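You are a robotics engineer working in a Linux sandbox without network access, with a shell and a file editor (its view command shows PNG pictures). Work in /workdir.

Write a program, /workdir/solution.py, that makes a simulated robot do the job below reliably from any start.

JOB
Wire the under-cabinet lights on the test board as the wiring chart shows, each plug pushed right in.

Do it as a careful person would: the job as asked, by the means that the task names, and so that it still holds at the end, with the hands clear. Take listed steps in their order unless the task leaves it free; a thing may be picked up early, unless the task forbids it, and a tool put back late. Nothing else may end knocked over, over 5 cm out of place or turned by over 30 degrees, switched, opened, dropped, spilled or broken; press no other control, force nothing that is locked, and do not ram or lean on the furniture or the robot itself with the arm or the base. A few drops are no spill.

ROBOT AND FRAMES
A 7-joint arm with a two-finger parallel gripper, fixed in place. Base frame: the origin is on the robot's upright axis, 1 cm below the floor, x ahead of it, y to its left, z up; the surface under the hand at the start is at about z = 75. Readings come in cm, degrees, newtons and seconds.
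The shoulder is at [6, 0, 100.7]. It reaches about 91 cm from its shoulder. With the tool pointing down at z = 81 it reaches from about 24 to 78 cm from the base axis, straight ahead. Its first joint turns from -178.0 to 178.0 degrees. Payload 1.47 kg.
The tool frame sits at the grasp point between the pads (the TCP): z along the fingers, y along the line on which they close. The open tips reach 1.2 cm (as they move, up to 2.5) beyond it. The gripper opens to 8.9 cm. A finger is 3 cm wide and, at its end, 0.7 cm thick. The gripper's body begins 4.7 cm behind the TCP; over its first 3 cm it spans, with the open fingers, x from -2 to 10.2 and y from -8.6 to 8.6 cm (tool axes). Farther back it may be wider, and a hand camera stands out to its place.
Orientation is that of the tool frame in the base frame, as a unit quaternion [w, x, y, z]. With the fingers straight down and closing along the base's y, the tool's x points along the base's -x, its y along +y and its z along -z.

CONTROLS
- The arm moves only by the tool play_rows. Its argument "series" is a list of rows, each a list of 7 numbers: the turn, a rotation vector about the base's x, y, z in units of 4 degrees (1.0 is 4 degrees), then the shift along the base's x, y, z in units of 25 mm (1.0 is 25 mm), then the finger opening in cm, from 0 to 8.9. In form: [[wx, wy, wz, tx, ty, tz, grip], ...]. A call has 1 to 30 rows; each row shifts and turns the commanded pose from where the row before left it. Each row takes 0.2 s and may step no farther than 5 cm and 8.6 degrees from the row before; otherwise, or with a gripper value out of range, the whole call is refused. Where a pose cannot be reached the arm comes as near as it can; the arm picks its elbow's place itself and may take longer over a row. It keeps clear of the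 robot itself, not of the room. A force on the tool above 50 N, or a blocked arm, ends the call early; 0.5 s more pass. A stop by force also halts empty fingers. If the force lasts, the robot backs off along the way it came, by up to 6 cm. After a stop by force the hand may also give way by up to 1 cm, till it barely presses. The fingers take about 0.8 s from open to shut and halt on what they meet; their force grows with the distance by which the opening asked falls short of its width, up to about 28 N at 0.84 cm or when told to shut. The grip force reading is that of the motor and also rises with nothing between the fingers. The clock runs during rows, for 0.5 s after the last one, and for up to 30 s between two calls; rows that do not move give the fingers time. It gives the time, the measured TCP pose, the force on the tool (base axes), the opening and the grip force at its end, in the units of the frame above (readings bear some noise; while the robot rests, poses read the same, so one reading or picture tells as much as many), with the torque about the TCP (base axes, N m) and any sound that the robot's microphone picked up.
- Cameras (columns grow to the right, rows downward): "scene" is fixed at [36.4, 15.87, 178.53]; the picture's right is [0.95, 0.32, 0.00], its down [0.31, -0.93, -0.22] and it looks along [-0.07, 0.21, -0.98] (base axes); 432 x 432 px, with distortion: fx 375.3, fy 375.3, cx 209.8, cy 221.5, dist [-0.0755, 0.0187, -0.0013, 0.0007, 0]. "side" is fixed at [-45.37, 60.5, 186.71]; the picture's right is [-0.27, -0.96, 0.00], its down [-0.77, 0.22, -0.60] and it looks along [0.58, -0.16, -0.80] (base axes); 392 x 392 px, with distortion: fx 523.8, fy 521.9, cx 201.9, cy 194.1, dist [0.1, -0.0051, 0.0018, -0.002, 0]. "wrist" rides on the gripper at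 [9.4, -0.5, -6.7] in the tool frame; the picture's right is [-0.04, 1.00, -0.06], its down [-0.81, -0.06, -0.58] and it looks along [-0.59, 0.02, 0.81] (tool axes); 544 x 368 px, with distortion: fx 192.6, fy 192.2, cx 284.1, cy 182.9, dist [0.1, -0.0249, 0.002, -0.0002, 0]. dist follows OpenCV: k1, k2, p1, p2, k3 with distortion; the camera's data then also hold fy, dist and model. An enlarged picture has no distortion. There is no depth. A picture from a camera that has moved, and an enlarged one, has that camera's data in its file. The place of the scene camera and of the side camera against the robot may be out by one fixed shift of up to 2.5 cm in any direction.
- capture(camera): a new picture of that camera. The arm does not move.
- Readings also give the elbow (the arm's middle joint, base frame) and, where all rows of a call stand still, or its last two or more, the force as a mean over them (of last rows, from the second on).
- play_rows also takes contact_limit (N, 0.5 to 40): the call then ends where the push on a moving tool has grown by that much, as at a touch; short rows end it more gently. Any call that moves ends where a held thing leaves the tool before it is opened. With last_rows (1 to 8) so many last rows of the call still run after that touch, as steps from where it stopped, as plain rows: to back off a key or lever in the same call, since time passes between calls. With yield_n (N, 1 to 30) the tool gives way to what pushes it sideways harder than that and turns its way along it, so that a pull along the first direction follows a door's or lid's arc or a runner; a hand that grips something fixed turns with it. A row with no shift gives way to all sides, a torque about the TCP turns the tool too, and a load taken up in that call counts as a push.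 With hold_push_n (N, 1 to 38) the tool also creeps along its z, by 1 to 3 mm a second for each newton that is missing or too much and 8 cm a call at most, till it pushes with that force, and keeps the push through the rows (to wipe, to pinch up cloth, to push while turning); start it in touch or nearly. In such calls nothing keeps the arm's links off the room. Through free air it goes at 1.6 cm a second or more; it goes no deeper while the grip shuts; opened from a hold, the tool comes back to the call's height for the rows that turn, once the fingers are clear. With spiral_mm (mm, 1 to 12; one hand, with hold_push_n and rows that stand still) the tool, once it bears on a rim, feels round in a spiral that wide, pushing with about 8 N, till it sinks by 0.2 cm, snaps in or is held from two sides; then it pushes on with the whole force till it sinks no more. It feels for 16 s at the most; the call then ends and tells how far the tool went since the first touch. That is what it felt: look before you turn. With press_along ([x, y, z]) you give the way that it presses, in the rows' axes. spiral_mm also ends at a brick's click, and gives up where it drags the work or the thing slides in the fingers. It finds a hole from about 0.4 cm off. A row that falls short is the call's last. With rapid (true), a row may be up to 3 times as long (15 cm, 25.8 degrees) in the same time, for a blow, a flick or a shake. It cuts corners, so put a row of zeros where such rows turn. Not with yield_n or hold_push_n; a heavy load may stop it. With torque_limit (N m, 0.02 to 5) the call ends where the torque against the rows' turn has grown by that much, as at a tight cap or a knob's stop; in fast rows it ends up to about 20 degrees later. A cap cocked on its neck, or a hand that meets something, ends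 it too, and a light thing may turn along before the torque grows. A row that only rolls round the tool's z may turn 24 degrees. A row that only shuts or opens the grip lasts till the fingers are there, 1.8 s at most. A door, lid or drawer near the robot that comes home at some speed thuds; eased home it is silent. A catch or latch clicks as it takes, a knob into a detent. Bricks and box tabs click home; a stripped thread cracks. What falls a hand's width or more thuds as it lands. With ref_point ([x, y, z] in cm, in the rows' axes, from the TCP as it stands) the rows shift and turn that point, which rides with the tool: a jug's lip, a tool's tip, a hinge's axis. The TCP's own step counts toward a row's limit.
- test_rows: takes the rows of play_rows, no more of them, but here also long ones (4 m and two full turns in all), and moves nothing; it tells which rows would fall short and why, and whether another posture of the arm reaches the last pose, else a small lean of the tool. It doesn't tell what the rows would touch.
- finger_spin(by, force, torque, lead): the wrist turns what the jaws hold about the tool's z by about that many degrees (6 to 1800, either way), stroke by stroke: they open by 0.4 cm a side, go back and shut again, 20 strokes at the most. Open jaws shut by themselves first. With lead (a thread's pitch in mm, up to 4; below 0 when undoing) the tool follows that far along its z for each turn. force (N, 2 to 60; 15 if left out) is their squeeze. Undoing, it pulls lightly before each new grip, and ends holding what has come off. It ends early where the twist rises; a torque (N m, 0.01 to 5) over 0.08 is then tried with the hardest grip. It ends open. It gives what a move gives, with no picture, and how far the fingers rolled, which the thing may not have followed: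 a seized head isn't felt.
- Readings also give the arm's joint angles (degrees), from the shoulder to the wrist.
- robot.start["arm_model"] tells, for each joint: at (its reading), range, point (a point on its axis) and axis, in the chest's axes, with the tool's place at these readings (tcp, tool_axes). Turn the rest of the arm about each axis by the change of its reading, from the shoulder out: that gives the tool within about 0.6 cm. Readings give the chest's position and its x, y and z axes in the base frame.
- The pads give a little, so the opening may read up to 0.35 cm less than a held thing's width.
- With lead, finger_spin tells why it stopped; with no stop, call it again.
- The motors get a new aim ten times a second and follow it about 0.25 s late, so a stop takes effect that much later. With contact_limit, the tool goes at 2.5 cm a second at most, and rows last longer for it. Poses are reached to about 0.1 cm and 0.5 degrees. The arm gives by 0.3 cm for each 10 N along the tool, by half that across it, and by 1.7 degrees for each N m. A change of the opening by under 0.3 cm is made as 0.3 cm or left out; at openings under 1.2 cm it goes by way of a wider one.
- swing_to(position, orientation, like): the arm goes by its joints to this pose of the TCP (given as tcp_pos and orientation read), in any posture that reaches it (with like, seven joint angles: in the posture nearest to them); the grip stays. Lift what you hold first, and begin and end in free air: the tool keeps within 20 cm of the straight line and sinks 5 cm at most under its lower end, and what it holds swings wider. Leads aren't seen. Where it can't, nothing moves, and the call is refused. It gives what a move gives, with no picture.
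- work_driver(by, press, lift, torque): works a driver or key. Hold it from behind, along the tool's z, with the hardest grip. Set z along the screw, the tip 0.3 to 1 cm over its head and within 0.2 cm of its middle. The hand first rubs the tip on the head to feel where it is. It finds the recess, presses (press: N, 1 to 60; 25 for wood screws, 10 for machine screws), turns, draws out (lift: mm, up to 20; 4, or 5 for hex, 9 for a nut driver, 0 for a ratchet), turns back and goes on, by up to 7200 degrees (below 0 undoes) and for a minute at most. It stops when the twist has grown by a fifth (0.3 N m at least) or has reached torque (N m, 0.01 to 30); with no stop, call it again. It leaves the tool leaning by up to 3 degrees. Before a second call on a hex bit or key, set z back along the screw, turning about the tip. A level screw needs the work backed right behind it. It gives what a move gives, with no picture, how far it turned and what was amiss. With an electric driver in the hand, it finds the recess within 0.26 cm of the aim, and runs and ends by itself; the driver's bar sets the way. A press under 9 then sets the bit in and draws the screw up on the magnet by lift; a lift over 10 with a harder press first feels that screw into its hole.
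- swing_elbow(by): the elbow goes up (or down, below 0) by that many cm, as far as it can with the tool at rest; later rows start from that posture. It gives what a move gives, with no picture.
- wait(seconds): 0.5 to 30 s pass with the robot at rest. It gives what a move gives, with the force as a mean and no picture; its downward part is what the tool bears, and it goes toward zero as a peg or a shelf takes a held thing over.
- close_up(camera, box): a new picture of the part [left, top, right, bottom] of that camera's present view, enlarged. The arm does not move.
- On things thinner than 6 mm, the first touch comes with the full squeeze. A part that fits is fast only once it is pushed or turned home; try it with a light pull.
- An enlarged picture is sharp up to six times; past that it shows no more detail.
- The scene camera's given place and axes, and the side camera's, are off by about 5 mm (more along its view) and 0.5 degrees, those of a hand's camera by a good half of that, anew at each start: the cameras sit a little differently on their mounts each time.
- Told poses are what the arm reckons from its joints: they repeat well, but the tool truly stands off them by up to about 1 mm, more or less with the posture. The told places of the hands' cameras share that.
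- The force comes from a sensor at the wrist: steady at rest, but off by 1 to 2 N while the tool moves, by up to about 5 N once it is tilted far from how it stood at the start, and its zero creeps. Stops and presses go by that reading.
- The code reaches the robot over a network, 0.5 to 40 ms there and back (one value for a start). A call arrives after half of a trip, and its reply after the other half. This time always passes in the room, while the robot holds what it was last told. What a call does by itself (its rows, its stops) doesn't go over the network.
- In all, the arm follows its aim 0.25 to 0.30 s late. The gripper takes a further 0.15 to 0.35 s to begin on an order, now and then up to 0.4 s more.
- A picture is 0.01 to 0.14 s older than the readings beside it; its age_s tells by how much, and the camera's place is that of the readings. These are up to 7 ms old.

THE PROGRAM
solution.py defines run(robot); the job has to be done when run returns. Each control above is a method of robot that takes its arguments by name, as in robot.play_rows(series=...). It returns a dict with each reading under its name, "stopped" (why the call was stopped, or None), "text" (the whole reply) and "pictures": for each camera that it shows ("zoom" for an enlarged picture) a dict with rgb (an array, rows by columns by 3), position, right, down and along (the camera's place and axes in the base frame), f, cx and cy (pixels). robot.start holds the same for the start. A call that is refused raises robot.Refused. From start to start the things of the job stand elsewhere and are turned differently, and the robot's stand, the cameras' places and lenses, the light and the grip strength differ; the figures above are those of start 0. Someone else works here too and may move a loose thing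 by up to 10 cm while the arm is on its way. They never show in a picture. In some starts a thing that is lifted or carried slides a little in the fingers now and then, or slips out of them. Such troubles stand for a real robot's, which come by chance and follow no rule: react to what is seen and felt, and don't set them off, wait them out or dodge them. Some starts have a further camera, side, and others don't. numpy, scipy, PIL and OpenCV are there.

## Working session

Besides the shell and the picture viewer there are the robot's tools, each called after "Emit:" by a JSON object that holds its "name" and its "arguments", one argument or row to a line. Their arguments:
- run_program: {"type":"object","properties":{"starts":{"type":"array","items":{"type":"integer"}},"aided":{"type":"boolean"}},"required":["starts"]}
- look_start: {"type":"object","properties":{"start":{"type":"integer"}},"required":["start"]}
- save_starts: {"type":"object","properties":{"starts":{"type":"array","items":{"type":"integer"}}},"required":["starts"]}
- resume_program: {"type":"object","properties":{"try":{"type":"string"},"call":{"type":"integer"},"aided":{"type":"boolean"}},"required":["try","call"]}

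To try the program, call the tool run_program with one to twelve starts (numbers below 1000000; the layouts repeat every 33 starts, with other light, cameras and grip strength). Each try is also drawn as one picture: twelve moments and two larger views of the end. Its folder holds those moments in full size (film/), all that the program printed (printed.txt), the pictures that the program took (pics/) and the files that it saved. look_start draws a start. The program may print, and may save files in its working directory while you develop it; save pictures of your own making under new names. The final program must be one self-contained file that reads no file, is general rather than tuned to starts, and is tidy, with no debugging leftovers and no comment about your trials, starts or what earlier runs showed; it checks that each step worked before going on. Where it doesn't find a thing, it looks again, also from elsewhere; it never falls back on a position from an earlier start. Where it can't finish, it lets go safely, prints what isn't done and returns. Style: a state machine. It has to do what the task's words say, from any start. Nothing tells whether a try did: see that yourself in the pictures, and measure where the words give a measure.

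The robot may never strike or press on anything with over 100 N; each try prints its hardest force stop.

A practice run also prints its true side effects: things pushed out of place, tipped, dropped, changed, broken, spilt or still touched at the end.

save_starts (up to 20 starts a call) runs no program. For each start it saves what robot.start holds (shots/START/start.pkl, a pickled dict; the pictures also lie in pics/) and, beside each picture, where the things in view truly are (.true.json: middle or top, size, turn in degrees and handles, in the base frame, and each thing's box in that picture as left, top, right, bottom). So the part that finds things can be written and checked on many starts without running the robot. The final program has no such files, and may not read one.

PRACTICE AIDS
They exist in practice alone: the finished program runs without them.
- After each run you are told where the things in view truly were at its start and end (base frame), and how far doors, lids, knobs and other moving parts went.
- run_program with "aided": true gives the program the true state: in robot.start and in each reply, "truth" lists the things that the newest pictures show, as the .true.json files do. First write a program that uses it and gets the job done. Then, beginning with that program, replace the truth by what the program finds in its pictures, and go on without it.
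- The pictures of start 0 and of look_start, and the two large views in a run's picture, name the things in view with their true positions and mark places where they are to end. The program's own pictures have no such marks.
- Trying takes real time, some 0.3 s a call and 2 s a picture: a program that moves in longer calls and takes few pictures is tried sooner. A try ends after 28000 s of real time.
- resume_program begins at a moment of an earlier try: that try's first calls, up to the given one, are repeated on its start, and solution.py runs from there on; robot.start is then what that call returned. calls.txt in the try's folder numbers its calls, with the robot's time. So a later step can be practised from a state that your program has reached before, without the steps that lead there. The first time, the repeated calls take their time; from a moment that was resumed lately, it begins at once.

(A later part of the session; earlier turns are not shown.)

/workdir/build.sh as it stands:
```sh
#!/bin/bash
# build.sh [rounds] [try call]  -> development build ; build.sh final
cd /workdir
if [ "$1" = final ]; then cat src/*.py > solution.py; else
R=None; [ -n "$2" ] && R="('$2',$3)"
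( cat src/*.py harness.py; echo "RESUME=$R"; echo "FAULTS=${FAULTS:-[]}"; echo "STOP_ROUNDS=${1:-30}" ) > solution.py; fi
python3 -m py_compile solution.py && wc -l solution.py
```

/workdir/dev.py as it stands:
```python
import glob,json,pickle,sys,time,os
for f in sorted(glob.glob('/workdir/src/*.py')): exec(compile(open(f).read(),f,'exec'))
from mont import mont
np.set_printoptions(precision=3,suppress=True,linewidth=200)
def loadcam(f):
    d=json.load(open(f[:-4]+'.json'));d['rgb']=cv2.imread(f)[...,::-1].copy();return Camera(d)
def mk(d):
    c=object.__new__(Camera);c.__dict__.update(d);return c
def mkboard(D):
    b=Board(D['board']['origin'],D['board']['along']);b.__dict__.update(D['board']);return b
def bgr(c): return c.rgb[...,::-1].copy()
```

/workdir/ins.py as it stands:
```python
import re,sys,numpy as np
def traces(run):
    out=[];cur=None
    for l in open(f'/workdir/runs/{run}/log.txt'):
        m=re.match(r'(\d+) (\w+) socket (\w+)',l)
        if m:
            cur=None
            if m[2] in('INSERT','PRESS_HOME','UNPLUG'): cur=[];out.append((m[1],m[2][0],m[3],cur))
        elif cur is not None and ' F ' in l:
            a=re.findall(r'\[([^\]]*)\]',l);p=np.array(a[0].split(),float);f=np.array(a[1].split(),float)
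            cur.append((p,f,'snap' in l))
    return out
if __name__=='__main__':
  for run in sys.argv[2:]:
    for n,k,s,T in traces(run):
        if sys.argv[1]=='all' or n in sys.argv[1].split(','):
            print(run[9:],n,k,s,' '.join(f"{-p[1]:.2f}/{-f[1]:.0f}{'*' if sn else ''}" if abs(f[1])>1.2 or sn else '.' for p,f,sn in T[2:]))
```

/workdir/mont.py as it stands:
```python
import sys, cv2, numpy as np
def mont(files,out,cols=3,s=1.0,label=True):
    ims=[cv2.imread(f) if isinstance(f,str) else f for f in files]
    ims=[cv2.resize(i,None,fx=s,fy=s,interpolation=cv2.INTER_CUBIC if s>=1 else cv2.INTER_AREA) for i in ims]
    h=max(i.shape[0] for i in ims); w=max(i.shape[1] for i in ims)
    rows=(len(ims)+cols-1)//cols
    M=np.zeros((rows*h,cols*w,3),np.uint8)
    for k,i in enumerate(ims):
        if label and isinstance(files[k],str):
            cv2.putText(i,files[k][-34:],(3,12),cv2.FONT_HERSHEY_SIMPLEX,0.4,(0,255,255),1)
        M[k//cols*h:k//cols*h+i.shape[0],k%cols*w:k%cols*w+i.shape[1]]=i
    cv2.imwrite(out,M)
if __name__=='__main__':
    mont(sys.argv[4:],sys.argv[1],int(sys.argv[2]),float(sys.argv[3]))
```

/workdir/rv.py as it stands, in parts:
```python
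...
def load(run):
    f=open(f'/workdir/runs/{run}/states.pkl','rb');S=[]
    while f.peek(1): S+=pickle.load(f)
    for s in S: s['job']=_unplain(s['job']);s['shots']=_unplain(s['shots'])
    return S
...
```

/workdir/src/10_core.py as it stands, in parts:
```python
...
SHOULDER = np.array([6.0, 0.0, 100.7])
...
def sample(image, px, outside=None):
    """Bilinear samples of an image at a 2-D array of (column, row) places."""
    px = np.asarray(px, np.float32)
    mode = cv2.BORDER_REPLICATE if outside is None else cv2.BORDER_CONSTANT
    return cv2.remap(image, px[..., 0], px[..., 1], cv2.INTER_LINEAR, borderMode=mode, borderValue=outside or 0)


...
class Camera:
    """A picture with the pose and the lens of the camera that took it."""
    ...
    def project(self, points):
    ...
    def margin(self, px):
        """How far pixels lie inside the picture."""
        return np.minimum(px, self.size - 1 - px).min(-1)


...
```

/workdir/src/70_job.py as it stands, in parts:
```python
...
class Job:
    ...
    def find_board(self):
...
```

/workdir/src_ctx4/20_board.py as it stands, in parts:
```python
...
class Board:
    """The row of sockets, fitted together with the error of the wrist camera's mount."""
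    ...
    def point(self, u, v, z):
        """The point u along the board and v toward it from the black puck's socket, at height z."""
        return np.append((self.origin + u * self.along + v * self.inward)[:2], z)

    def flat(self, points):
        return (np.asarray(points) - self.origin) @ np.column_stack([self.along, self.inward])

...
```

```bash
cd /workdir && cat > t38.py <<'E'
from dev import *
R={}
for d in sorted(glob.glob('shots/*'),key=lambda d:int(d.split('/')[1])):
    n=int(d.split('/')[1]);st=pickle.load(open(d+'/start.pkl','rb'))
    f=find_board(Camera(st['pictures']['scene']))
    if f is None: print(n,'no board');continue
    b=Board(*f);c=Camera(st['pictures']['wrist'])
    px=c.project(np.array([b.point(u,v,74.5) for u in range(-25,48) for v in range(-28,-4)]));px=px[(c.margin(px)>3)&(px[:,1]<230)]
    if len(px)<50: print(n,'no wood');continue
    im=c.rgb.astype(np.float32);w=np.median(sample(im,px[None])[0],0);g=im.mean(2)
    noise=np.median(abs(sample(g-cv2.blur(g,(3,3)),px[None])));lg=np.log(g+20)
    sharp=np.percentile(abs(cv2.Laplacian(lg,-1)),99.5)/np.percentile(abs(cv2.Laplacian(cv2.GaussianBlur(lg,(0,0),2),-1)),99.5)
    R[n]=(np.log((w[2]+10)/np.sqrt((w[0]+10)*(w[1]+10))),np.log(w[0]/w[1]),w.max(),noise,sharp,np.linalg.norm((b.sockets-SHOULDER)[:,:2],axis=1).max(),-b.flat(SHOULDER)[1],c.focal[0],np.percentile(g,3))
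pickle.dump(R,open('light.pkl','wb'))
N=np.array(list(R));A=np.array(list(R.values()));done={int(d.split('start')[-1]) for d in glob.glob('runs/02*')}
for k,name in enumerate('tint redgreen light noise sharp far dist focal dark'.split()):
    o=np.argsort(A[:,k]);t=A[[n in done for n in N],k]
    print(name,'tried',np.round([t.min(),t.max()],2),'low',[(int(N[i]),round(float(A[i,k]),2)) for i in o[:4]],'high',[(int(N[i]),round(float(A[i,k]),2)) for i in o[::-1][:4]])
E
python3 t38.py
```

```text
tint tried [-0.31 -0.19] low [(288, -0.47), (311, -0.43), (34, -0.43), (308, -0.41)] high [(218, -0.09), (38, -0.1), (263, -0.1), (245, -0.12)]
redgreen tried [0.04 0.14] low [(286, -0.05), (228, -0.03), (256, -0.02), (206, -0.01)] high [(212, 0.25), (244, 0.25), (306, 0.24), (2, 0.22)]
light tried [194.78 254.86] low [(310, 152.73), (11, 157.13), (297, 161.6), (248, 163.08)] high [(19, 254.86), (280, 254.84), (38, 254.67), (274, 254.54)]
noise tried [0.37 1.08] low [(19, 0.37), (280, 0.37), (312, 0.38), (5, 0.4)] high [(257, 1.37), (299, 1.33), (246, 1.22), (271, 1.21)]
sharp tried [ 5.6  18.72] low [(303, 4.29), (285, 5.02), (313, 5.12), (216, 5.24)] high [(25, 21.95), (36, 20.45), (3000, 20.27), (244, 20.02)]
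far tried [64.66 76.86] low [(273, 61.79), (240, 62.12), (204, 62.42), (237, 62.5)] high [(1, 79.52), (232, 78.15), (298, 78.0), (292, 77.69)]
dist tried [55.31 67.37] low [(318, 51.41), (21, 51.52), (285, 52.03), (237, 52.36)] high [(1, 68.7), (0, 68.53), (292, 68.09), (293, 67.84)]
focal tried [168.7 229.5] low [(249, 162.2), (66, 166.2), (21, 166.3), (247, 167.0)] high [(8, 235.9), (291, 231.0), (12, 229.5), (283, 228.3)]
dark tried [ 7.67 15.33] low [(297, 5.33), (245, 5.67), (223, 6.0), (11, 6.0)] high [(250, 16.33), (209, 16.0), (231, 15.67), (266, 15.33)]
```

```bash
cd /workdir && rm -rf runs/00*/pics runs/01[0-4]*/pics; ./build.sh 30
```

```text
1860 solution.py
```

Emit:
{"name": "run_program", "arguments": {
  "starts": [218,263,38,310,303,257,249],
  "aided": true
}}

```text
start 218: the program ran to its end; ended at 781 s after 654 calls; force stops 0; side effects: none; picture: runs/031_start218/film.png
truly, at the start (base frame, cm): black lead middle [4.1, 47.4, 73.4]; black lead plug middle [4.7, 57.9, 73.7], turned -22.0 degrees; black lead plug middle [11.3, 56.5, 73.7], turned -24.0 degrees; black lead middle [21.8, 46.1, 73.4]; black lead plug middle [23.8, 58.7, 73.7], turned -38.0 degrees; black lead plug middle [28.7, 52.5, 73.7], turned -4.0 degrees; white lead middle [33.0, 29.1, 73.4]; white lead plug middle [28.2, 37.5, 73.7], turned 28.0 degrees; white lead plug middle [43.5, 39.6, 73.7], turned -43.0 degrees; white lead middle [41.6, 26.5, 73.4]; white lead plug middle [45.2, 34.6, 73.7], turned -53.0 degrees; white lead plug middle [49.5, 35.5, 73.7], turned -32.0 degrees; white lead middle [43.6, 12.9, 73.3]; white lead plug middle [47.2, 22.0, 73.7], turned -30.0 degrees; white lead plug middle [51.9, 21.5, 73.7], turned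 -34.0 degrees; white lead middle [56.7, 11.5, 73.4]
truly, at the end (base frame, cm): black lead middle [20.7, 55.4, 74.7]; black lead plug middle [24.7, 65.6, 76.2], turned -40.0 degrees; black lead plug middle [29.6, 61.5, 76.2], turned -40.0 degrees; black lead middle [32.6, 45.6, 74.7]; black lead plug middle [32.9, 58.7, 76.2], turned -39.0 degrees; black lead plug middle [44.9, 48.8, 76.2], turned -40.0 degrees; white lead middle [36.6, 42.4, 74.4]; white lead plug middle [39.0, 53.7, 76.2], turned -39.0 degrees; white lead plug middle [49.7, 44.8, 76.2], turned -41.0 degrees; white lead middle [47.6, 33.7, 74.6]; white lead plug middle [47.3, 46.8, 76.2], turned -39.0 degrees; white lead plug middle [60.5, 35.8, 76.2], turned -40.0 degrees; white lead middle [53.4, 29.0, 74.6]; white lead plug middle [52.1, 42.8, 76.2], turned -40.0 degrees; white lead plug middle [67.5, 30.1, 76.2], turned -40.0 degrees; white lead middle [57.8, 26.0, 74.8]
All six leads are plugged in as the chart shows.

start 263: the program ran to its end; ended at 731 s after 609 calls; force stops 0; side effects: none; picture: runs/031_start263/film.png
truly, at the start (base frame, cm): black lead middle [8.1, 50.0, 73.4]; black lead plug middle [9.4, 59.9, 73.7], turned -11.0 degrees; black lead plug middle [16.1, 58.6, 73.7], turned -31.0 degrees; black lead middle [16.4, 30.9, 73.4]; black lead plug middle [21.1, 37.2, 73.7], turned -96.0 degrees; black lead plug middle [28.8, 34.8, 73.7], turned -66.0 degrees; white lead middle [32.1, 17.6, 73.4]; white lead plug middle [31.9, 25.4, 73.7], turned -54.0 degrees; white lead plug middle [41.1, 28.3, 73.7], turned -23.0 degrees; white lead middle [42.4, 16.8, 73.6]; white lead plug middle [47.2, 25.6, 73.7], turned -59.0 degrees;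 white lead plug middle [55.2, 19.2, 73.7], turned -69.0 degrees; white lead middle [40.2, 8.9, 73.4]; white lead plug middle [45.6, 20.1, 73.7], turned -42.0 degrees; white lead plug middle [50.9, 11.4, 73.7], turned -44.0 degrees; white lead middle [52.7, 0.2, 73.4]
truly, at the end (base frame, cm): black lead middle [17.6, 48.7, 74.6]; black lead plug middle [22.8, 57.8, 76.2], turned -43.0 degrees; black lead plug middle [27.5, 53.4, 76.2], turned -43.0 degrees; black lead middle [30.0, 37.1, 74.6]; black lead plug middle [30.6, 50.5, 76.2], turned -43.0 degrees; black lead plug middle [42.0, 39.7, 76.2], turned -43.0 degrees; white lead middle [34.1, 32.7, 74.6]; white lead plug middle [36.3, 45.1, 76.2], turned -43.0 degrees; white lead plug middle [46.5, 35.4, 76.2], turned -43.0 degrees; white lead middle [45.3, 23.5, 74.8]; white lead plug middle [44.2, 37.6, 76.2], turned -42.0 degrees; white lead plug middle [56.7, 25.9, 76.2], turned -43.0 degrees; white lead middle [48.5, 20.6, 74.6]; white lead plug middle [48.7, 33.3, 76.2], turned -43.0 degrees; white lead plug middle [63.3, 19.8, 76.2], turned -44.0 degrees; white lead middle [53.2, 16.4, 74.9]
All six leads are plugged in as the chart shows.

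start 38: the program ran to its end; ended at 733 s after 621 calls; force stops 0; side effects: none; picture: runs/031_start38/film.png
truly, at the start (base frame, cm): black lead middle [17.5, 47.2, 73.9]; black lead plug middle [25.7, 57.7, 74.2], turned -44.0 degrees; black lead plug middle [26.9, 46.9, 74.2], turned -54.0 degrees; black lead middle [18.4, 38.7, 74.0]; black lead plug middle [22.8, 46.8, 74.2], turned -70.0 degrees; black lead plug middle [30.1, 42.7, 74.2], turned -84.0 degrees; white lead middle [33.5, 33.3, 73.8]; white lead plug middle [43.5, 43.4, 74.2], turned -57.0 degrees; white lead plug middle [44.0, 26.9, 74.2], turned -94.0 degrees; white lead middle [45.4, 17.9, 73.9]; white lead plug middle [48.9, 28.4, 74.2], turned -38.0 degrees; white lead plug middle [54.6, 24.0, 74.2], turned -38.0 degrees; white lead middle [41.1, 9.6, 73.9]; white lead plug middle [46.5, 19.5, 74.2], turned -34.0 degrees; white lead plug middle [52.9, 11.7, 74.2], turned -66.0 degrees; white lead middle [54.2, -5.3, 73.8]
truly, at the end (base frame, cm): black lead middle [28.7, 49.3, 75.2]; black lead plug middle [34.8, 58.0, 76.6], turned -50.0 degrees; black lead plug middle [39.1, 52.8, 76.6], turned -50.0 degrees; black lead middle [39.7, 36.5, 75.1]; black lead plug middle [41.8, 49.7, 76.6], turned -49.0 degrees; black lead plug middle [52.0, 37.4, 76.6], turned -50.0 degrees; white lead middle [43.4, 31.4, 75.0]; white lead plug middle [46.9, 43.6, 76.6], turned -49.0 degrees; white lead plug middle [55.8, 32.9, 76.6], turned -50.0 degrees; white lead middle [51.9, 22.4, 74.9]; white lead plug middle [53.9, 35.1, 76.6], turned -50.0 degrees; white lead plug middle [64.9, 22.2, 76.6], turned -50.0 degrees; white lead middle [56.9, 17.0, 75.1]; white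 lead plug middle [57.7, 30.6, 76.6], turned -49.0 degrees; white lead plug middle [70.9, 15.5, 76.6], turned -50.0 degrees; white lead middle [60.4, 13.7, 75.3]
All six leads are plugged in as the chart shows.

start 310: the program ran to its end; ended at 736 s after 679 calls; force stops 0; side effects: none; picture: runs/031_start310/film.png
truly, at the start (base frame, cm): black lead middle [-12.6, 54.1, 73.1]; black lead plug middle [-0.8, 60.5, 73.6], turned -98.0 degrees; black lead plug middle [-4.2, 49.9, 73.6], turned -79.0 degrees; black lead middle [8.1, 44.6, 73.4]; black lead plug middle [9.9, 55.5, 73.6], turned -28.0 degrees; black lead plug middle [16.3, 52.4, 73.6], turned -28.0 degrees; white lead middle [14.1, 37.2, 73.4]; white lead plug middle [19.0, 46.0, 73.6], turned -55.0 degrees; white lead plug middle [24.1, 43.7, 73.6], turned -37.0 degrees; white lead middle [27.7, 36.7, 73.4]; white lead plug middle [37.5, 43.7, 73.6], turned -80.0 degrees; white lead plug middle [37.6, 35.2, 73.6], turned -73.0 degrees; white lead middle [28.8, 23.8, 73.3]; white lead plug middle [30.2, 37.9, 73.6], turned -6.0 degrees; white lead plug middle [39.7, 25.4, 73.6], turned -55.0 degrees; white lead middle [37.3, 16.7, 73.3]
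truly, at the end (base frame, cm): black lead middle [10.8, 57.0, 74.5]; black lead plug middle [13.6, 67.9, 76.1], turned -41.0 degrees; black lead plug middle [18.5, 63.5, 76.1], turned -41.0 degrees; black lead middle [20.9, 47.9, 74.5]; black lead plug middle [21.7, 60.8, 76.1], turned -41.0 degrees; black lead plug middle [33.5, 50.3, 76.1], turned -42.0 degrees; white lead middle [25.9, 43.0, 74.7]; white lead plug middle [27.6, 55.6, 76.0], turned -41.0 degrees; white lead plug middle [38.1, 46.3, 76.0], turned -42.0 degrees; white lead middle [36.2, 35.0, 74.5]; white lead plug middle [35.8, 48.3, 76.0], turned -41.0 degrees; white lead plug middle [48.6, 37.1, 76.0], turned -42.0 degrees; white lead middle [41.5, 30.6, 74.4]; white lead plug middle [40.3, 44.3, 76.0], turned -41.0 degrees; white lead plug middle [55.5, 31.3, 76.0], turned -42.0 degrees; white lead middle [45.7, 27.6, 74.7]
All six leads are plugged in as the chart shows.

start 303: the program ran to its end; ended at 717 s after 584 calls; force stops 0; side effects: none; picture: runs/031_start303/film.png
truly, at the start (base frame, cm): black lead middle [42.5, 42.9, 74.9]; black lead plug middle [53.8, 44.6, 75.3], turned -104.0 degrees; black lead plug middle [51.7, 40.7, 75.3], turned -81.0 degrees; black lead middle [43.0, 32.2, 74.9]; black lead plug middle [54.1, 37.9, 75.3], turned -78.0 degrees; black lead plug middle [52.2, 23.1, 75.3], turned -122.0 degrees; white lead middle [40.5, 22.3, 74.9]; white lead plug middle [52.8, 19.6, 75.3], turned -112.0 degrees; white lead plug middle [46.1, 13.2, 75.3], turned -143.0 degrees; white lead middle [38.1, -1.2, 74.9]; white lead plug middle [47.4, 6.7, 75.3], turned -47.0 degrees; white lead plug middle [48.2, -2.8, 75.3], turned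 -68.0 degrees; white lead middle [45.9, -14.4, 74.9]; white lead plug middle [55.0, -11.7, 75.3], turned -97.0 degrees; white lead plug middle [57.7, -15.6, 75.3], turned -87.0 degrees; white lead middle [44.4, -23.9, 75.0]
truly, at the end (base frame, cm): black lead middle [46.0, 32.7, 76.2]; black lead plug middle [56.0, 37.5, 77.7], turned -86.0 degrees; black lead plug middle [56.4, 31.0, 77.7], turned -86.0 degrees; black lead middle [47.0, 18.2, 76.2]; black lead plug middle [56.7, 26.8, 77.7], turned -86.0 degrees; black lead plug middle [57.7, 11.1, 77.7], turned -87.0 degrees; white lead middle [47.2, 11.0, 76.1]; white lead plug middle [57.2, 18.9, 77.7], turned -86.0 degrees; white lead plug middle [58.1, 4.9, 77.7], turned -86.0 degrees; white lead middle [48.7, -0.7, 76.0]; white lead plug middle [57.9, 8.0, 77.7], turned -86.0 degrees; white lead plug middle [59.0, -9.0, 77.7], turned -86.0 degrees; white lead middle [49.3, -8.7, 76.2]; white lead plug middle [58.3, 1.8, 77.7], turned -86.0 degrees; white lead plug middle [59.8, -18.0, 77.8], turned -87.0 degrees; white lead middle [50.2, -13.8, 76.5]
All six leads are plugged in as the chart shows.

start 257: the program ran to its end; ended at 830 s after 780 calls; force stops 0; side effects: none; picture: runs/031_start257/film.png
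truly, at the start (base frame, cm): black lead middle [22.7, 49.7, 73.8]; black lead plug middle [23.6, 61.0, 74.0], turned -26.0 degrees; black lead plug middle [32.5, 56.2, 74.0], turned -48.0 degrees; black lead middle [22.3, 38.8, 73.7]; black lead plug middle [28.6, 48.1, 74.0], turned -55.0 degrees; black lead plug middle [33.1, 42.4, 74.0], turned -53.0 degrees; white lead middle [30.4, 36.7, 74.1]; white lead plug middle [33.0, 46.8, 74.0], turned -42.0 degrees; white lead plug middle [41.1, 42.5, 74.0], turned -52.0 degrees; white lead middle [38.6, 31.3, 73.8]; white lead plug middle [47.0, 38.6, 74.0], turned -68.0 degrees; white lead plug middle [49.8, 31.9, 74.0], turned -68.0 degrees; white lead middle [47.9, 28.2, 73.8]; white lead plug middle [56.2, 34.7, 74.0], turned -89.0 degrees; white lead plug middle [60.5, 24.4, 74.0], turned -97.0 degrees; white lead middle [59.2, 12.7, 73.7]
truly, at the end (base frame, cm): black lead middle [27.7, 54.0, 74.9]; black lead plug middle [32.8, 63.7, 76.5], turned -47.0 degrees; black lead plug middle [37.2, 59.0, 76.5], turned -46.0 degrees; black lead middle [37.9, 43.0, 74.9]; black lead plug middle [40.1, 55.8, 76.5], turned -47.0 degrees; black lead plug middle [50.6, 44.4, 76.4], turned -48.0 degrees; white lead middle [43.8, 37.0, 75.0]; white lead plug middle [45.4, 50.1, 76.5], turned -47.0 degrees; white lead plug middle [54.9, 39.8, 76.5], turned -48.0 degrees; white lead middle [51.7, 28.8, 75.0]; white lead plug middle [52.7, 42.1, 76.5], turned -47.0 degrees; white lead plug middle [64.3, 29.5, 76.5], turned -48.0 degrees; white lead middle [56.7, 23.3, 74.8]; white lead plug middle [57.0, 37.4, 76.5], turned -47.0 degrees; white lead plug middle [70.5, 22.9, 76.5], turned -48.0 degrees; white lead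 middle [60.1, 20.2, 75.3]
All six leads are plugged in as the chart shows.

start 249: the program ran to its end; ended at 743 s after 611 calls; force stops 0; side effects: none; picture: runs/031_start249/film.png
truly, at the start (base frame, cm): black lead middle [-0.1, 68.1, 74.4]; black lead plug middle [2.9, 78.4, 74.7], turned -34.0 degrees; black lead plug middle [9.5, 74.8, 74.7], turned -44.0 degrees; black lead middle [14.4, 54.8, 74.4]; black lead plug middle [13.3, 63.6, 74.7], turned -22.0 degrees; black lead plug middle [19.4, 66.5, 74.7], turned -18.0 degrees; white lead middle [24.6, 46.2, 74.4]; white lead plug middle [30.4, 55.6, 74.7], turned -46.0 degrees; white lead plug middle [36.7, 49.0, 74.7], turned -65.0 degrees; white lead middle [31.0, 33.4, 74.4]; white lead plug middle [37.2, 44.1, 74.7], turned -38.0 degrees; white lead plug middle [37.5, 38.7, 74.7], turned -29.0 degrees; white lead middle [43.1, 30.4, 74.4]; white lead plug middle [49.2, 36.3, 74.7], turned -76.0 degrees; white lead plug middle [53.6, 36.6, 74.7], turned -44.0 degrees; white lead middle [46.1, 20.7, 74.4]
truly, at the end (base frame, cm): black lead middle [11.8, 63.9, 75.8]; black lead plug middle [16.1, 73.9, 77.2], turned -42.0 degrees; black lead plug middle [20.9, 69.6, 77.2], turned -42.0 degrees; black lead middle [23.1, 53.7, 75.7]; black lead plug middle [24.1, 66.7, 77.2], turned -42.0 degrees; black lead plug middle [35.6, 56.2, 77.2], turned -43.0 degrees; white lead middle [28.0, 48.9, 75.5]; white lead plug middle [29.9, 61.4, 77.2], turned -42.0 degrees; white lead plug middle [40.2, 52.0, 77.2], turned -42.0 degrees; white lead middle [37.7, 41.0, 75.6]; white lead plug middle [37.9, 54.0, 77.2], turned -42.0 degrees; white lead plug middle [50.6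, 42.6, 77.2], turned -42.0 degrees; white lead middle [43.3, 36.1, 75.6]; white lead plug middle [42.5, 49.9, 77.2], turned -42.0 degrees; white lead plug middle [57.3, 36.6, 77.2], turned -43.0 degrees; white lead middle [47.5, 32.9, 75.8]
All six leads are plugged in as the chart shows.
```

```bash
cd /workdir; python3 seq.py 025
```

```text
(no output)
```

```bash
cd /workdir && python3 seq.py 031; ls runs | grep -E "^0(2[5-9]|30)"; for d in runs/031*; do echo $d $(grep -m1 -A1 FIND_SOCKETS $d/log.txt | tail -1 | cut -c1-48) insp $(grep -o "share [0-9.]*" $d/log.txt | cut -d' ' -f2 | sort | head -3 | tr '\n' ' '); done
```

```text
start38  [0]2 [1]4 [2]7 [3]5 [4]9 [5]10 [6]8 [7]11 [8]6 [9]3 [10]0 [11]1 [12] [13]  5.9 335 MB [+++++] depth -0.0 0.1
start218  [0]3 [1]6 [2]5 [3]9 [4]8 [5]11 [6]F [7]7 [8]10 [9]4 [10]2 [11]1 [12]0 [13]  6.6 337 MB [+++++] depth -0.1 0.0
start249  [0]6 [1]3 [2]5 [3]7 [4]9 [5]10 [6]8 [7]11 [8]4 [9]2 [10]1 [11]0 [12]  5.0 339 MB [+++++] depth -0.1 -0.0
start257  [0]10 [1]5 [2]F [3]7 [4]9 [5]8' [6]11 [7]6 [8]3 [9]0 [10]1 [11]F [12]F [13]4 [14]2 [15]  6.2 333 MB [+++++] depth -0.0 0.1
start263  [0]4 [1]2 [2]3 [3]6 [4]7 [5]9 [6]5 [7]10 [8]8 [9]11 [10]1 [11]0 [12]  5.5 328 MB [+++++] depth -0.1 0.1
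start303  [0]<w0,2>7 [1]5 [2]9 [3]10' [4]8 [5]11' [6]3 [7]6 [8]4 [9]2 [10]1 [11]0 [12]  5.4 347 MB [+++++] depth -0.1 0.0
start310  [0]5 [1]7 [2]9 [3]8 [4]10 [5]11 [6]3 [7]6 [8]4 [9]2 [10]1 [11]0 [12]  4.6 332 MB [+++++] depth -0.0 0.1
runs/031_start218 = [] [4 2 2 2 4 4 5 4 5 2 2 2] 0.0201106533532 insp 0.59 0.65 0.68
runs/031_start249 = [] [4 2 2 2 4 4 4 7 4 2 2 2] 0.0341521231156 insp 0.73 0.74 0.75
runs/031_start257 = [] [3 2 2 2 4 4 4 6 5 2 2 2] 0.0349956156195 insp 0.65 0.71 0.71
runs/031_start263 = [] [4 2 2 2 4 4 5 4 5 2 2 2] 0.0330983242043 insp 0.72 0.73 0.73
runs/031_start303 = [] [4 2 2 2 4 4 4 5 4 2 2 2] 0.0227213977895 insp 0.59 0.61 0.71
runs/031_start310 = [] [4 2 2 2 4 4 5 5 5 2 2 2] 0.0435048884347 insp 0.66 0.71 0.72
runs/031_start38 = [] [4 2 2 2 4 4 4 4 4 2 2 2] 0.0197718703303 insp 0.54 0.67 0.67
```

Emit:
{"name": "run_program", "arguments": {
  "starts": [288,286,212,280,232,318,285],
  "aided": true
}}

```text
start 288: the program ran to its end; ended at 722 s after 678 calls; force stops 0; side effects: none; picture: runs/032_start288/film.png
truly, at the start (base frame, cm): black lead middle [14.2, 37.4, 74.8]; black lead plug middle [10.6, 45.3, 75.1], turned 0.0 degrees; black lead plug middle [15.6, 49.9, 75.1], turned -4.0 degrees; black lead middle [21.7, 29.6, 74.9]; black lead plug middle [26.7, 42.5, 75.1], turned -20.0 degrees; black lead plug middle [28.5, 32.7, 75.2], turned -5.0 degrees; white lead middle [26.5, 31.8, 74.8]; white lead plug middle [35.6, 38.7, 75.1], turned -98.0 degrees; white lead plug middle [35.8, 34.8, 75.1], turned -64.0 degrees; white lead middle [39.6, 19.9, 75.0]; white lead plug middle [43.7, 30.8, 75.1], turned -35.0 degrees; white lead plug middle [43.4, 26.9, 75.2], turned 14.0 degrees; white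 lead middle [44.2, 16.1, 74.8]; white lead plug middle [49.2, 26.1, 75.2], turned -22.0 degrees; white lead plug middle [55.4, 19.0, 75.1], turned -66.0 degrees; white lead middle [49.5, 3.0, 74.8]
truly, at the end (base frame, cm): black lead middle [18.7, 46.5, 76.1]; black lead plug middle [22.3, 56.8, 77.7], turned -39.0 degrees; black lead plug middle [27.4, 52.8, 77.6], turned -39.0 degrees; black lead middle [30.0, 37.7, 76.1]; black lead plug middle [30.7, 50.1, 77.6], turned -38.0 degrees; black lead plug middle [42.9, 40.2, 77.6], turned -39.0 degrees; white lead middle [37.8, 31.5, 76.1]; white lead plug middle [36.9, 45.2, 77.6], turned -39.0 degrees; white lead plug middle [47.7, 36.4, 77.6], turned -39.0 degrees; white lead middle [45.6, 25.5, 76.0]; white lead plug middle [45.3, 38.3, 77.6], turned -38.0 degrees; white lead plug middle [58.7, 27.6, 77.6], turned -39.0 degrees; white lead middle [51.9, 20.7, 75.9]; white lead plug middle [50.1, 34.4, 77.6], turned -38.0 degrees; white lead plug middle [65.8, 22.1, 77.6], turned -39.0 degrees; white lead middle [56.1, 17.9, 76.3]
All six leads are plugged in as the chart shows.

start 286: the program ran to its end; ended at 738 s after 703 calls; force stops 0; side effects: none; picture: runs/032_start286/film.png
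truly, at the start (base frame, cm): black lead middle [5.7, 40.5, 73.9]; black lead plug middle [13.1, 51.8, 74.3], turned -45.0 degrees; black lead plug middle [15.0, 40.8, 74.3], turned -38.0 degrees; black lead middle [24.3, 39.6, 74.1]; black lead plug middle [28.6, 50.1, 74.3], turned -42.0 degrees; black lead plug middle [33.9, 45.2, 74.3], turned -40.0 degrees; white lead middle [26.3, 23.9, 74.0]; white lead plug middle [34.0, 34.6, 74.3], turned -45.0 degrees; white lead plug middle [36.2, 25.7, 74.3], turned -55.0 degrees; white lead middle [31.1, 32.2, 74.1]; white lead plug middle [39.5, 38.9, 74.3], turned -71.0 degrees; white lead plug middle [42.4, 32.7, 74.3], turned -68.0 degrees; white lead middle [36.4, 14.6, 73.9]; white lead plug middle [44.1, 23.5, 74.3], turned -42.0 degrees; white lead plug middle [45.2, 18.7, 74.3], turned -47.0 degrees; white lead middle [55.7, 6.0, 73.9]
truly, at the end (base frame, cm): black lead middle [14.1, 53.0, 75.2]; black lead plug middle [18.6, 62.7, 76.7], turned -40.0 degrees; black lead plug middle [23.6, 58.5, 76.7], turned -40.0 degrees; black lead middle [26.3, 42.8, 75.2]; black lead plug middle [26.8, 55.8, 76.7], turned -40.0 degrees; black lead plug middle [38.8, 45.5, 76.7], turned -41.0 degrees; white lead middle [40.9, 30.2, 75.1]; white lead plug middle [41.1, 43.5, 76.7], turned -40.0 degrees; white lead plug middle [54.1, 32.5, 76.7], turned -41.0 degrees; white lead middle [31.5, 38.5, 75.1]; white lead plug middle [32.8, 50.7, 76.7], turned -40.0 degrees; white lead plug middle [43.4, 41.5, 76.7], turned -40.0 degrees; white lead middle [47.2, 25.7, 75.2]; white lead plug middle [45.7, 39.6, 76.7], turned -40.0 degrees; white lead plug middle [61.1, 26.8, 76.7], turned -41.0 degrees; white lead middle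 [51.2, 23.0, 75.4]
All six leads are plugged in as the chart shows.

start 212: the program ran to its end; ended at 745 s after 631 calls; force stops 0; side effects: none; picture: runs/032_start212/film.png
truly, at the start (base frame, cm): black lead middle [8.0, 49.6, 73.5]; black lead plug middle [14.2, 60.9, 73.8], turned -39.0 degrees; black lead plug middle [15.7, 52.6, 73.8], turned -17.0 degrees; black lead middle [15.8, 37.2, 73.6]; black lead plug middle [22.5, 49.5, 73.8], turned -40.0 degrees; black lead plug middle [26.2, 36.7, 73.8], turned -48.0 degrees; white lead middle [22.8, 34.9, 73.5]; white lead plug middle [32.0, 41.7, 73.8], turned -72.0 degrees; white lead plug middle [34.2, 34.8, 73.8], turned -72.0 degrees; white lead middle [27.3, 19.9, 73.5]; white lead plug middle [35.5, 27.6, 73.8], turned -47.0 degrees; white lead plug middle [38.6, 18.1, 73.8], turned -84.0 degrees; white lead middle [44.0, 11.1, 73.5]; white lead plug middle [45.0, 21.3, 73.8], turned -5.0 degrees; white lead plug middle [52.3, 19.1, 73.8], turned -52.0 degrees; white lead middle [40.7, 0.7, 73.4]
truly, at the end (base frame, cm): black lead middle [18.7, 50.4, 74.7]; black lead plug middle [24.1, 59.7, 76.3], turned -46.0 degrees; black lead plug middle [28.7, 55.0, 76.2], turned -46.0 degrees; black lead middle [29.4, 39.5, 74.7]; black lead plug middle [31.6, 51.9, 76.2], turned -46.0 degrees; black lead plug middle [42.5, 40.5, 76.3], turned -46.0 degrees; white lead middle [34.5, 33.7, 74.7]; white lead plug middle [37.1, 46.2, 76.2], turned -46.0 degrees; white lead plug middle [46.7, 36.1, 76.3], turned -46.0 degrees; white lead middle [43.4, 25.4, 74.7]; white lead plug middle [44.6, 38.3, 76.2], turned -46.0 degrees; white lead plug middle [56.5, 26.0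, 76.2], turned -46.0 degrees; white lead middle [48.8, 20.2, 74.6]; white lead plug middle [48.8, 33.9, 76.2], turned -46.0 degrees; white lead plug middle [62.8, 19.7, 76.3], turned -46.0 degrees; white lead middle [52.7, 16.7, 74.8]
All six leads are plugged in as the chart shows.

start 280: the program ran to its end; ended at 907 s after 788 calls; force stops 0; side effects: none; picture: runs/032_start280/film.png
truly, at the start (base frame, cm): black lead middle [6.7, 50.6, 74.3]; black lead plug middle [8.3, 62.9, 74.5], turned -21.0 degrees; black lead plug middle [15.7, 56.3, 74.5], turned -31.0 degrees; black lead middle [13.1, 50.0, 74.4]; black lead plug middle [21.0, 61.4, 74.5], turned -20.0 degrees; black lead plug middle [20.7, 51.4, 74.5], turned -43.0 degrees; white lead middle [26.2, 35.1, 74.4]; white lead plug middle [24.1, 44.9, 74.5], turned -23.0 degrees; white lead plug middle [31.6, 46.3, 74.5], turned 0.0 degrees; white lead middle [34.1, 38.9, 74.4]; white lead plug middle [41.4, 47.6, 74.5], turned -50.0 degrees; white lead plug middle [41.7, 44.5, 74.5], turned -38.0 degrees; white lead middle [41.7, 34.7, 74.1]; white lead plug middle [52.6, 40.0, 74.5], turned -70.0 degrees; white lead plug middle [52.0, 29.0, 74.5], turned -104.0 degrees; white lead middle [55.1, 10.8, 74.1]
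truly, at the end (base frame, cm): black lead middle [14.7, 58.7, 75.5]; black lead plug middle [18.6, 68.8, 77.0], turned -38.0 degrees; black lead plug middle [23.6, 64.8, 77.0], turned -38.0 degrees; black lead middle [26.2, 49.8, 75.5]; black lead plug middle [27.0, 62.2, 77.0], turned -38.0 degrees; black lead plug middle [39.2, 52.5, 77.0], turned -39.0 degrees; white lead middle [31.9, 44.7, 75.4]; white lead plug middle [33.2, 57.3, 76.9], turned -38.0 degrees; white lead plug middle [44.1, 48.6, 76.9], turned -39.0 degrees; white lead middle [42.1, 37.6, 75.4]; white lead plug middle [41.7, 50.5, 76.9], turned -39.0 degrees; white lead plug middle [55.1, 39.9, 77.0], turned -39.0 degrees; white lead middle [48.3, 32.9, 75.3]; white lead plug middle [46.6, 46.6, 77.0], turned -38.0 degrees; white lead plug middle [62.2, 34.4, 76.9], turned -39.0 degrees; white lead middle [52.5, 30.0, 75.6]
All six leads are plugged in as the chart shows.

start 232: the program ran to its end; ended at 787 s after 646 calls; force stops 0; side effects: none; picture: runs/032_start232/film.png
truly, at the start (base frame, cm): black lead middle [6.6, 54.4, 74.8]; black lead plug middle [3.0, 66.2, 74.9], turned 6.0 degrees; black lead plug middle [12.0, 63.4, 74.9], turned 1.0 degrees; black lead middle [13.1, 52.8, 74.6]; black lead plug middle [20.9, 61.8, 74.9], turned -76.0 degrees; black lead plug middle [22.7, 54.8, 74.9], turned -76.0 degrees; white lead middle [19.6, 49.6, 74.8]; white lead plug middle [27.8, 57.8, 74.9], turned -98.0 degrees; white lead plug middle [31.7, 47.0, 74.9], turned -83.0 degrees; white lead middle [30.0, 45.5, 74.6]; white lead plug middle [38.0, 53.0, 74.9], turned -66.0 degrees; white lead plug middle [40.9, 46.5, 74.9], turned -66.0 degrees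; white lead middle [32.4, 32.9, 74.6]; white lead plug middle [43.4, 37.1, 74.9], turned -89.0 degrees; white lead plug middle [40.3, 34.8, 74.9], turned -47.0 degrees; white lead middle [43.1, 23.0, 74.6]
truly, at the end (base frame, cm): black lead middle [20.2, 64.8, 76.0]; black lead plug middle [25.5, 74.2, 77.4], turned -47.0 degrees; black lead plug middle [30.1, 69.4, 77.3], turned -47.0 degrees; black lead middle [32.2, 52.6, 76.0]; black lead plug middle [32.9, 66.4, 77.4], turned -47.0 degrees; black lead plug middle [43.7, 54.7, 77.4], turned -47.0 degrees; white lead middle [36.5, 47.4, 75.8]; white lead plug middle [38.3, 60.6, 77.3], turned -47.0 degrees; white lead plug middle [47.8, 50.3, 77.3], turned -47.0 degrees; white lead middle [43.8, 40.4, 75.8]; white lead plug middle [45.7, 52.5, 77.3], turned -47.0 degrees; white lead plug middle [57.3, 40.2, 77.3], turned -50.0 degrees; white lead middle [50.0, 34.1, 75.8]; white lead plug middle [49.8, 48.1, 77.3], turned -47.0 degrees; white lead plug middle [63.7, 33.7, 77.3], turned -47.0 degrees; white lead middle [53.7, 30.9, 75.7]
All six leads are plugged in as the chart shows.

start 318: the program ran to its end; ended at 761 s after 713 calls; force stops 0; side effects: none; picture: runs/032_start318/film.png
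truly, at the start (base frame, cm): black lead middle [32.6, 26.0, 73.5]; black lead plug middle [44.7, 25.4, 73.8], turned -111.0 degrees; black lead plug middle [40.1, 25.3, 73.8], turned -66.0 degrees; black lead middle [31.2, 15.1, 73.5]; black lead plug middle [42.4, 17.6, 73.8], turned -93.0 degrees; black lead plug middle [41.1, 11.4, 73.8], turned -96.0 degrees; white lead middle [45.1, -4.4, 73.5]; white lead plug middle [56.2, 0.5, 73.8], turned -77.0 degrees; white lead plug middle [53.8, -2.9, 73.8], turned -45.0 degrees; white lead middle [44.1, -22.0, 73.6]; white lead plug middle [52.1, -13.8, 73.8], turned -60.0 degrees; white lead plug middle [54.6, -20.8, 73.8], turned -56.0 degrees; white lead middle [40.6, -29.0, 73.6]; white lead plug middle [48.8, -21.5, 73.8], turned -59.0 degrees; white lead plug middle [52.5, -30.8, 73.8], turned -60.0 degrees; white lead middle [45.9, -32.0, 73.5]
truly, at the end (base frame, cm): black lead middle [46.4, 19.1, 74.8]; black lead plug middle [56.4, 23.6, 76.3], turned -87.0 degrees; black lead plug middle [56.9, 17.0, 76.3], turned -86.0 degrees; black lead middle [47.4, 4.3, 74.7]; black lead plug middle [57.1, 12.9, 76.2], turned -87.0 degrees; black lead plug middle [57.9, -3.0, 76.3], turned -86.0 degrees; white lead middle [49.0, -4.4, 76.3]; white lead plug middle [57.6, 4.9, 76.2], turned -86.0 degrees; white lead plug middle [58.3, -9.0, 76.2], turned -87.0 degrees; white lead middle [51.1, -26.6, 74.9]; white lead plug middle [58.7, -15.1, 76.2], turned -86.0 degrees; white lead plug middle [60.6, -38.9, 76.2], turned -88.0 degrees; white lead middle [48.7, -14.1, 74.7]; white lead plug middle [58.1, -6.0, 76.2], turned -86.0 degrees; white lead plug middle [59.2, -23.0, 76.3], turned -86.0 degrees;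 white lead middle [49.8, -24.3, 74.6]
All six leads are plugged in as the chart shows.

start 285: the program ran to its end; ended at 809 s after 663 calls; force stops 0; side effects: none; picture: runs/032_start285/film.png
truly, at the start (base frame, cm): black lead middle [32.6, 26.0, 73.5]; black lead plug middle [44.7, 25.4, 73.8], turned -111.0 degrees; black lead plug middle [40.1, 25.3, 73.8], turned -66.0 degrees; black lead middle [31.2, 15.1, 73.5]; black lead plug middle [42.4, 17.6, 73.8], turned -93.0 degrees; black lead plug middle [41.1, 11.4, 73.8], turned -96.0 degrees; white lead middle [45.1, -4.4, 73.5]; white lead plug middle [56.2, 0.5, 73.8], turned -77.0 degrees; white lead plug middle [53.8, -2.9, 73.8], turned -45.0 degrees; white lead middle [44.1, -22.0, 73.6]; white lead plug middle [52.1, -13.8, 73.8], turned -60.0 degrees; white lead plug middle [54.6, -20.8, 73.8], turned -56.0 degrees; white lead middle [40.6, -29.0, 73.6]; white lead plug middle [48.8, -21.5, 73.8], turned -59.0 degrees; white lead plug middle [52.5, -30.8, 73.8], turned -60.0 degrees; white lead middle [45.9, -32.0, 73.5]
truly, at the end (base frame, cm): black lead middle [46.4, 19.0, 74.7]; black lead plug middle [56.5, 23.6, 76.2], turned -86.0 degrees; black lead plug middle [56.9, 17.0, 76.2], turned -86.0 degrees; black lead middle [47.4, 4.3, 74.7]; black lead plug middle [57.1, 12.9, 76.2], turned -87.0 degrees; black lead plug middle [58.0, -3.0, 76.2], turned -87.0 degrees; white lead middle [47.4, -2.5, 74.5]; white lead plug middle [57.6, 4.9, 76.2], turned -86.0 degrees; white lead plug middle [58.3, -9.0, 76.2], turned -87.0 degrees; white lead middle [51.1, -26.6, 75.0]; white lead plug middle [58.7, -15.1, 76.2], turned -86.0 degrees; white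 lead plug middle [60.6, -38.9, 76.2], turned -88.0 degrees; white lead middle [48.7, -14.0, 74.8]; white lead plug middle [58.1, -6.0, 76.2], turned -86.0 degrees; white lead plug middle [59.2, -23.0, 76.2], turned -86.0 degrees; white lead middle [49.8, -24.3, 74.6]
All six leads are plugged in as the chart shows.
```

```bash
cd /workdir && python3 seq.py 032 | tail -40; cat build.sh; wc -l src/*
```

```text
start212  [0]7 [1]11 [2]8' [3]10' [4]9 [5]5 [6]6' [7]2 [8]4 [9]3 [10]1 [11]0 [12]  4.4 332 MB [+++++] depth -0.1 -0.0
start232  [0]11' [1]8 [2]10 [3]7 [4]9 [5]5 [6]F [7]6 [8]3' [9]2 [10]4 [11]1 [12]0 [13]  6.0 332 MB [+++++] depth 0.1 0.1
start280  [0]F [1]10 [2]7' [3]9 [4]5 [5]F [6]F [7]8' [8]11' [9]6 [10]3 [11]2 [12]4 [13]F [14]1 [15]0 [16]  5.9 333 MB [+++++] depth -0.0 0.1
start285  [0]6 [1]3 [2]2 [3]F [4]F [5]4 [6]1 [7]0 [8]5 [9]8 [10]11 [11]10 [12]7 [13]9 [14]  4.5 333 MB [+++++] depth 0.0 0.0
start286  [0]<w0,4>2 [1]<w0,4>4 [2]<w0,4>3 [3]<w0,4>5 [4]<w0,4>6 [5]<w0,4>1 [6]<w0,4>0 [7]<w0,4>7 [8]<w0,4>9 [9]<w0,4>10 [10]<w0,4> [11]8 [12]11 [13]  5.2 338 MB [+++++] depth 0.0 0.1
start288  [0]<w0,6>9 [1]5 [2]7 [3]8 [4]10 [5]11 [6]6 [7]2 [8]4 [9]3 [10]1 [11]0 [12]  5.5 331 MB [+++++] depth -0.1 0.0
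start318  [0]6 [1]3 [2]2 [3]F [4]4 [5]1 [6]0 [7]5 [8]8 [9]11 [10]10 [11]7 [12]9 [13]  5.2 333 MB [+++++] depth -0.0 0.1
#!/bin/bash
# build.sh [rounds] [try call]  -> development build ; build.sh final
cd /workdir
if [ "$1" = final ]; then cat src/*.py > solution.py; else
R=None; [ -n "$2" ] && R="('$2',$3)"
( cat src/*.py harness.py; echo "RESUME=$R"; echo "FAULTS=${FAULTS:-[]}"; echo "STOP_ROUNDS=${1:-30}" ) > solution.py; fi
python3 -m py_compile solution.py && wc -l solution.py
  279 src/10_core.py
  178 src/20_board.py
   65 src/25_chart.py
   91 src/30_view.py
  165 src/40_plug.py
  194 src/50_trace.py
  162 src/60_plan.py
  620 src/70_job.py
 1754 total
```

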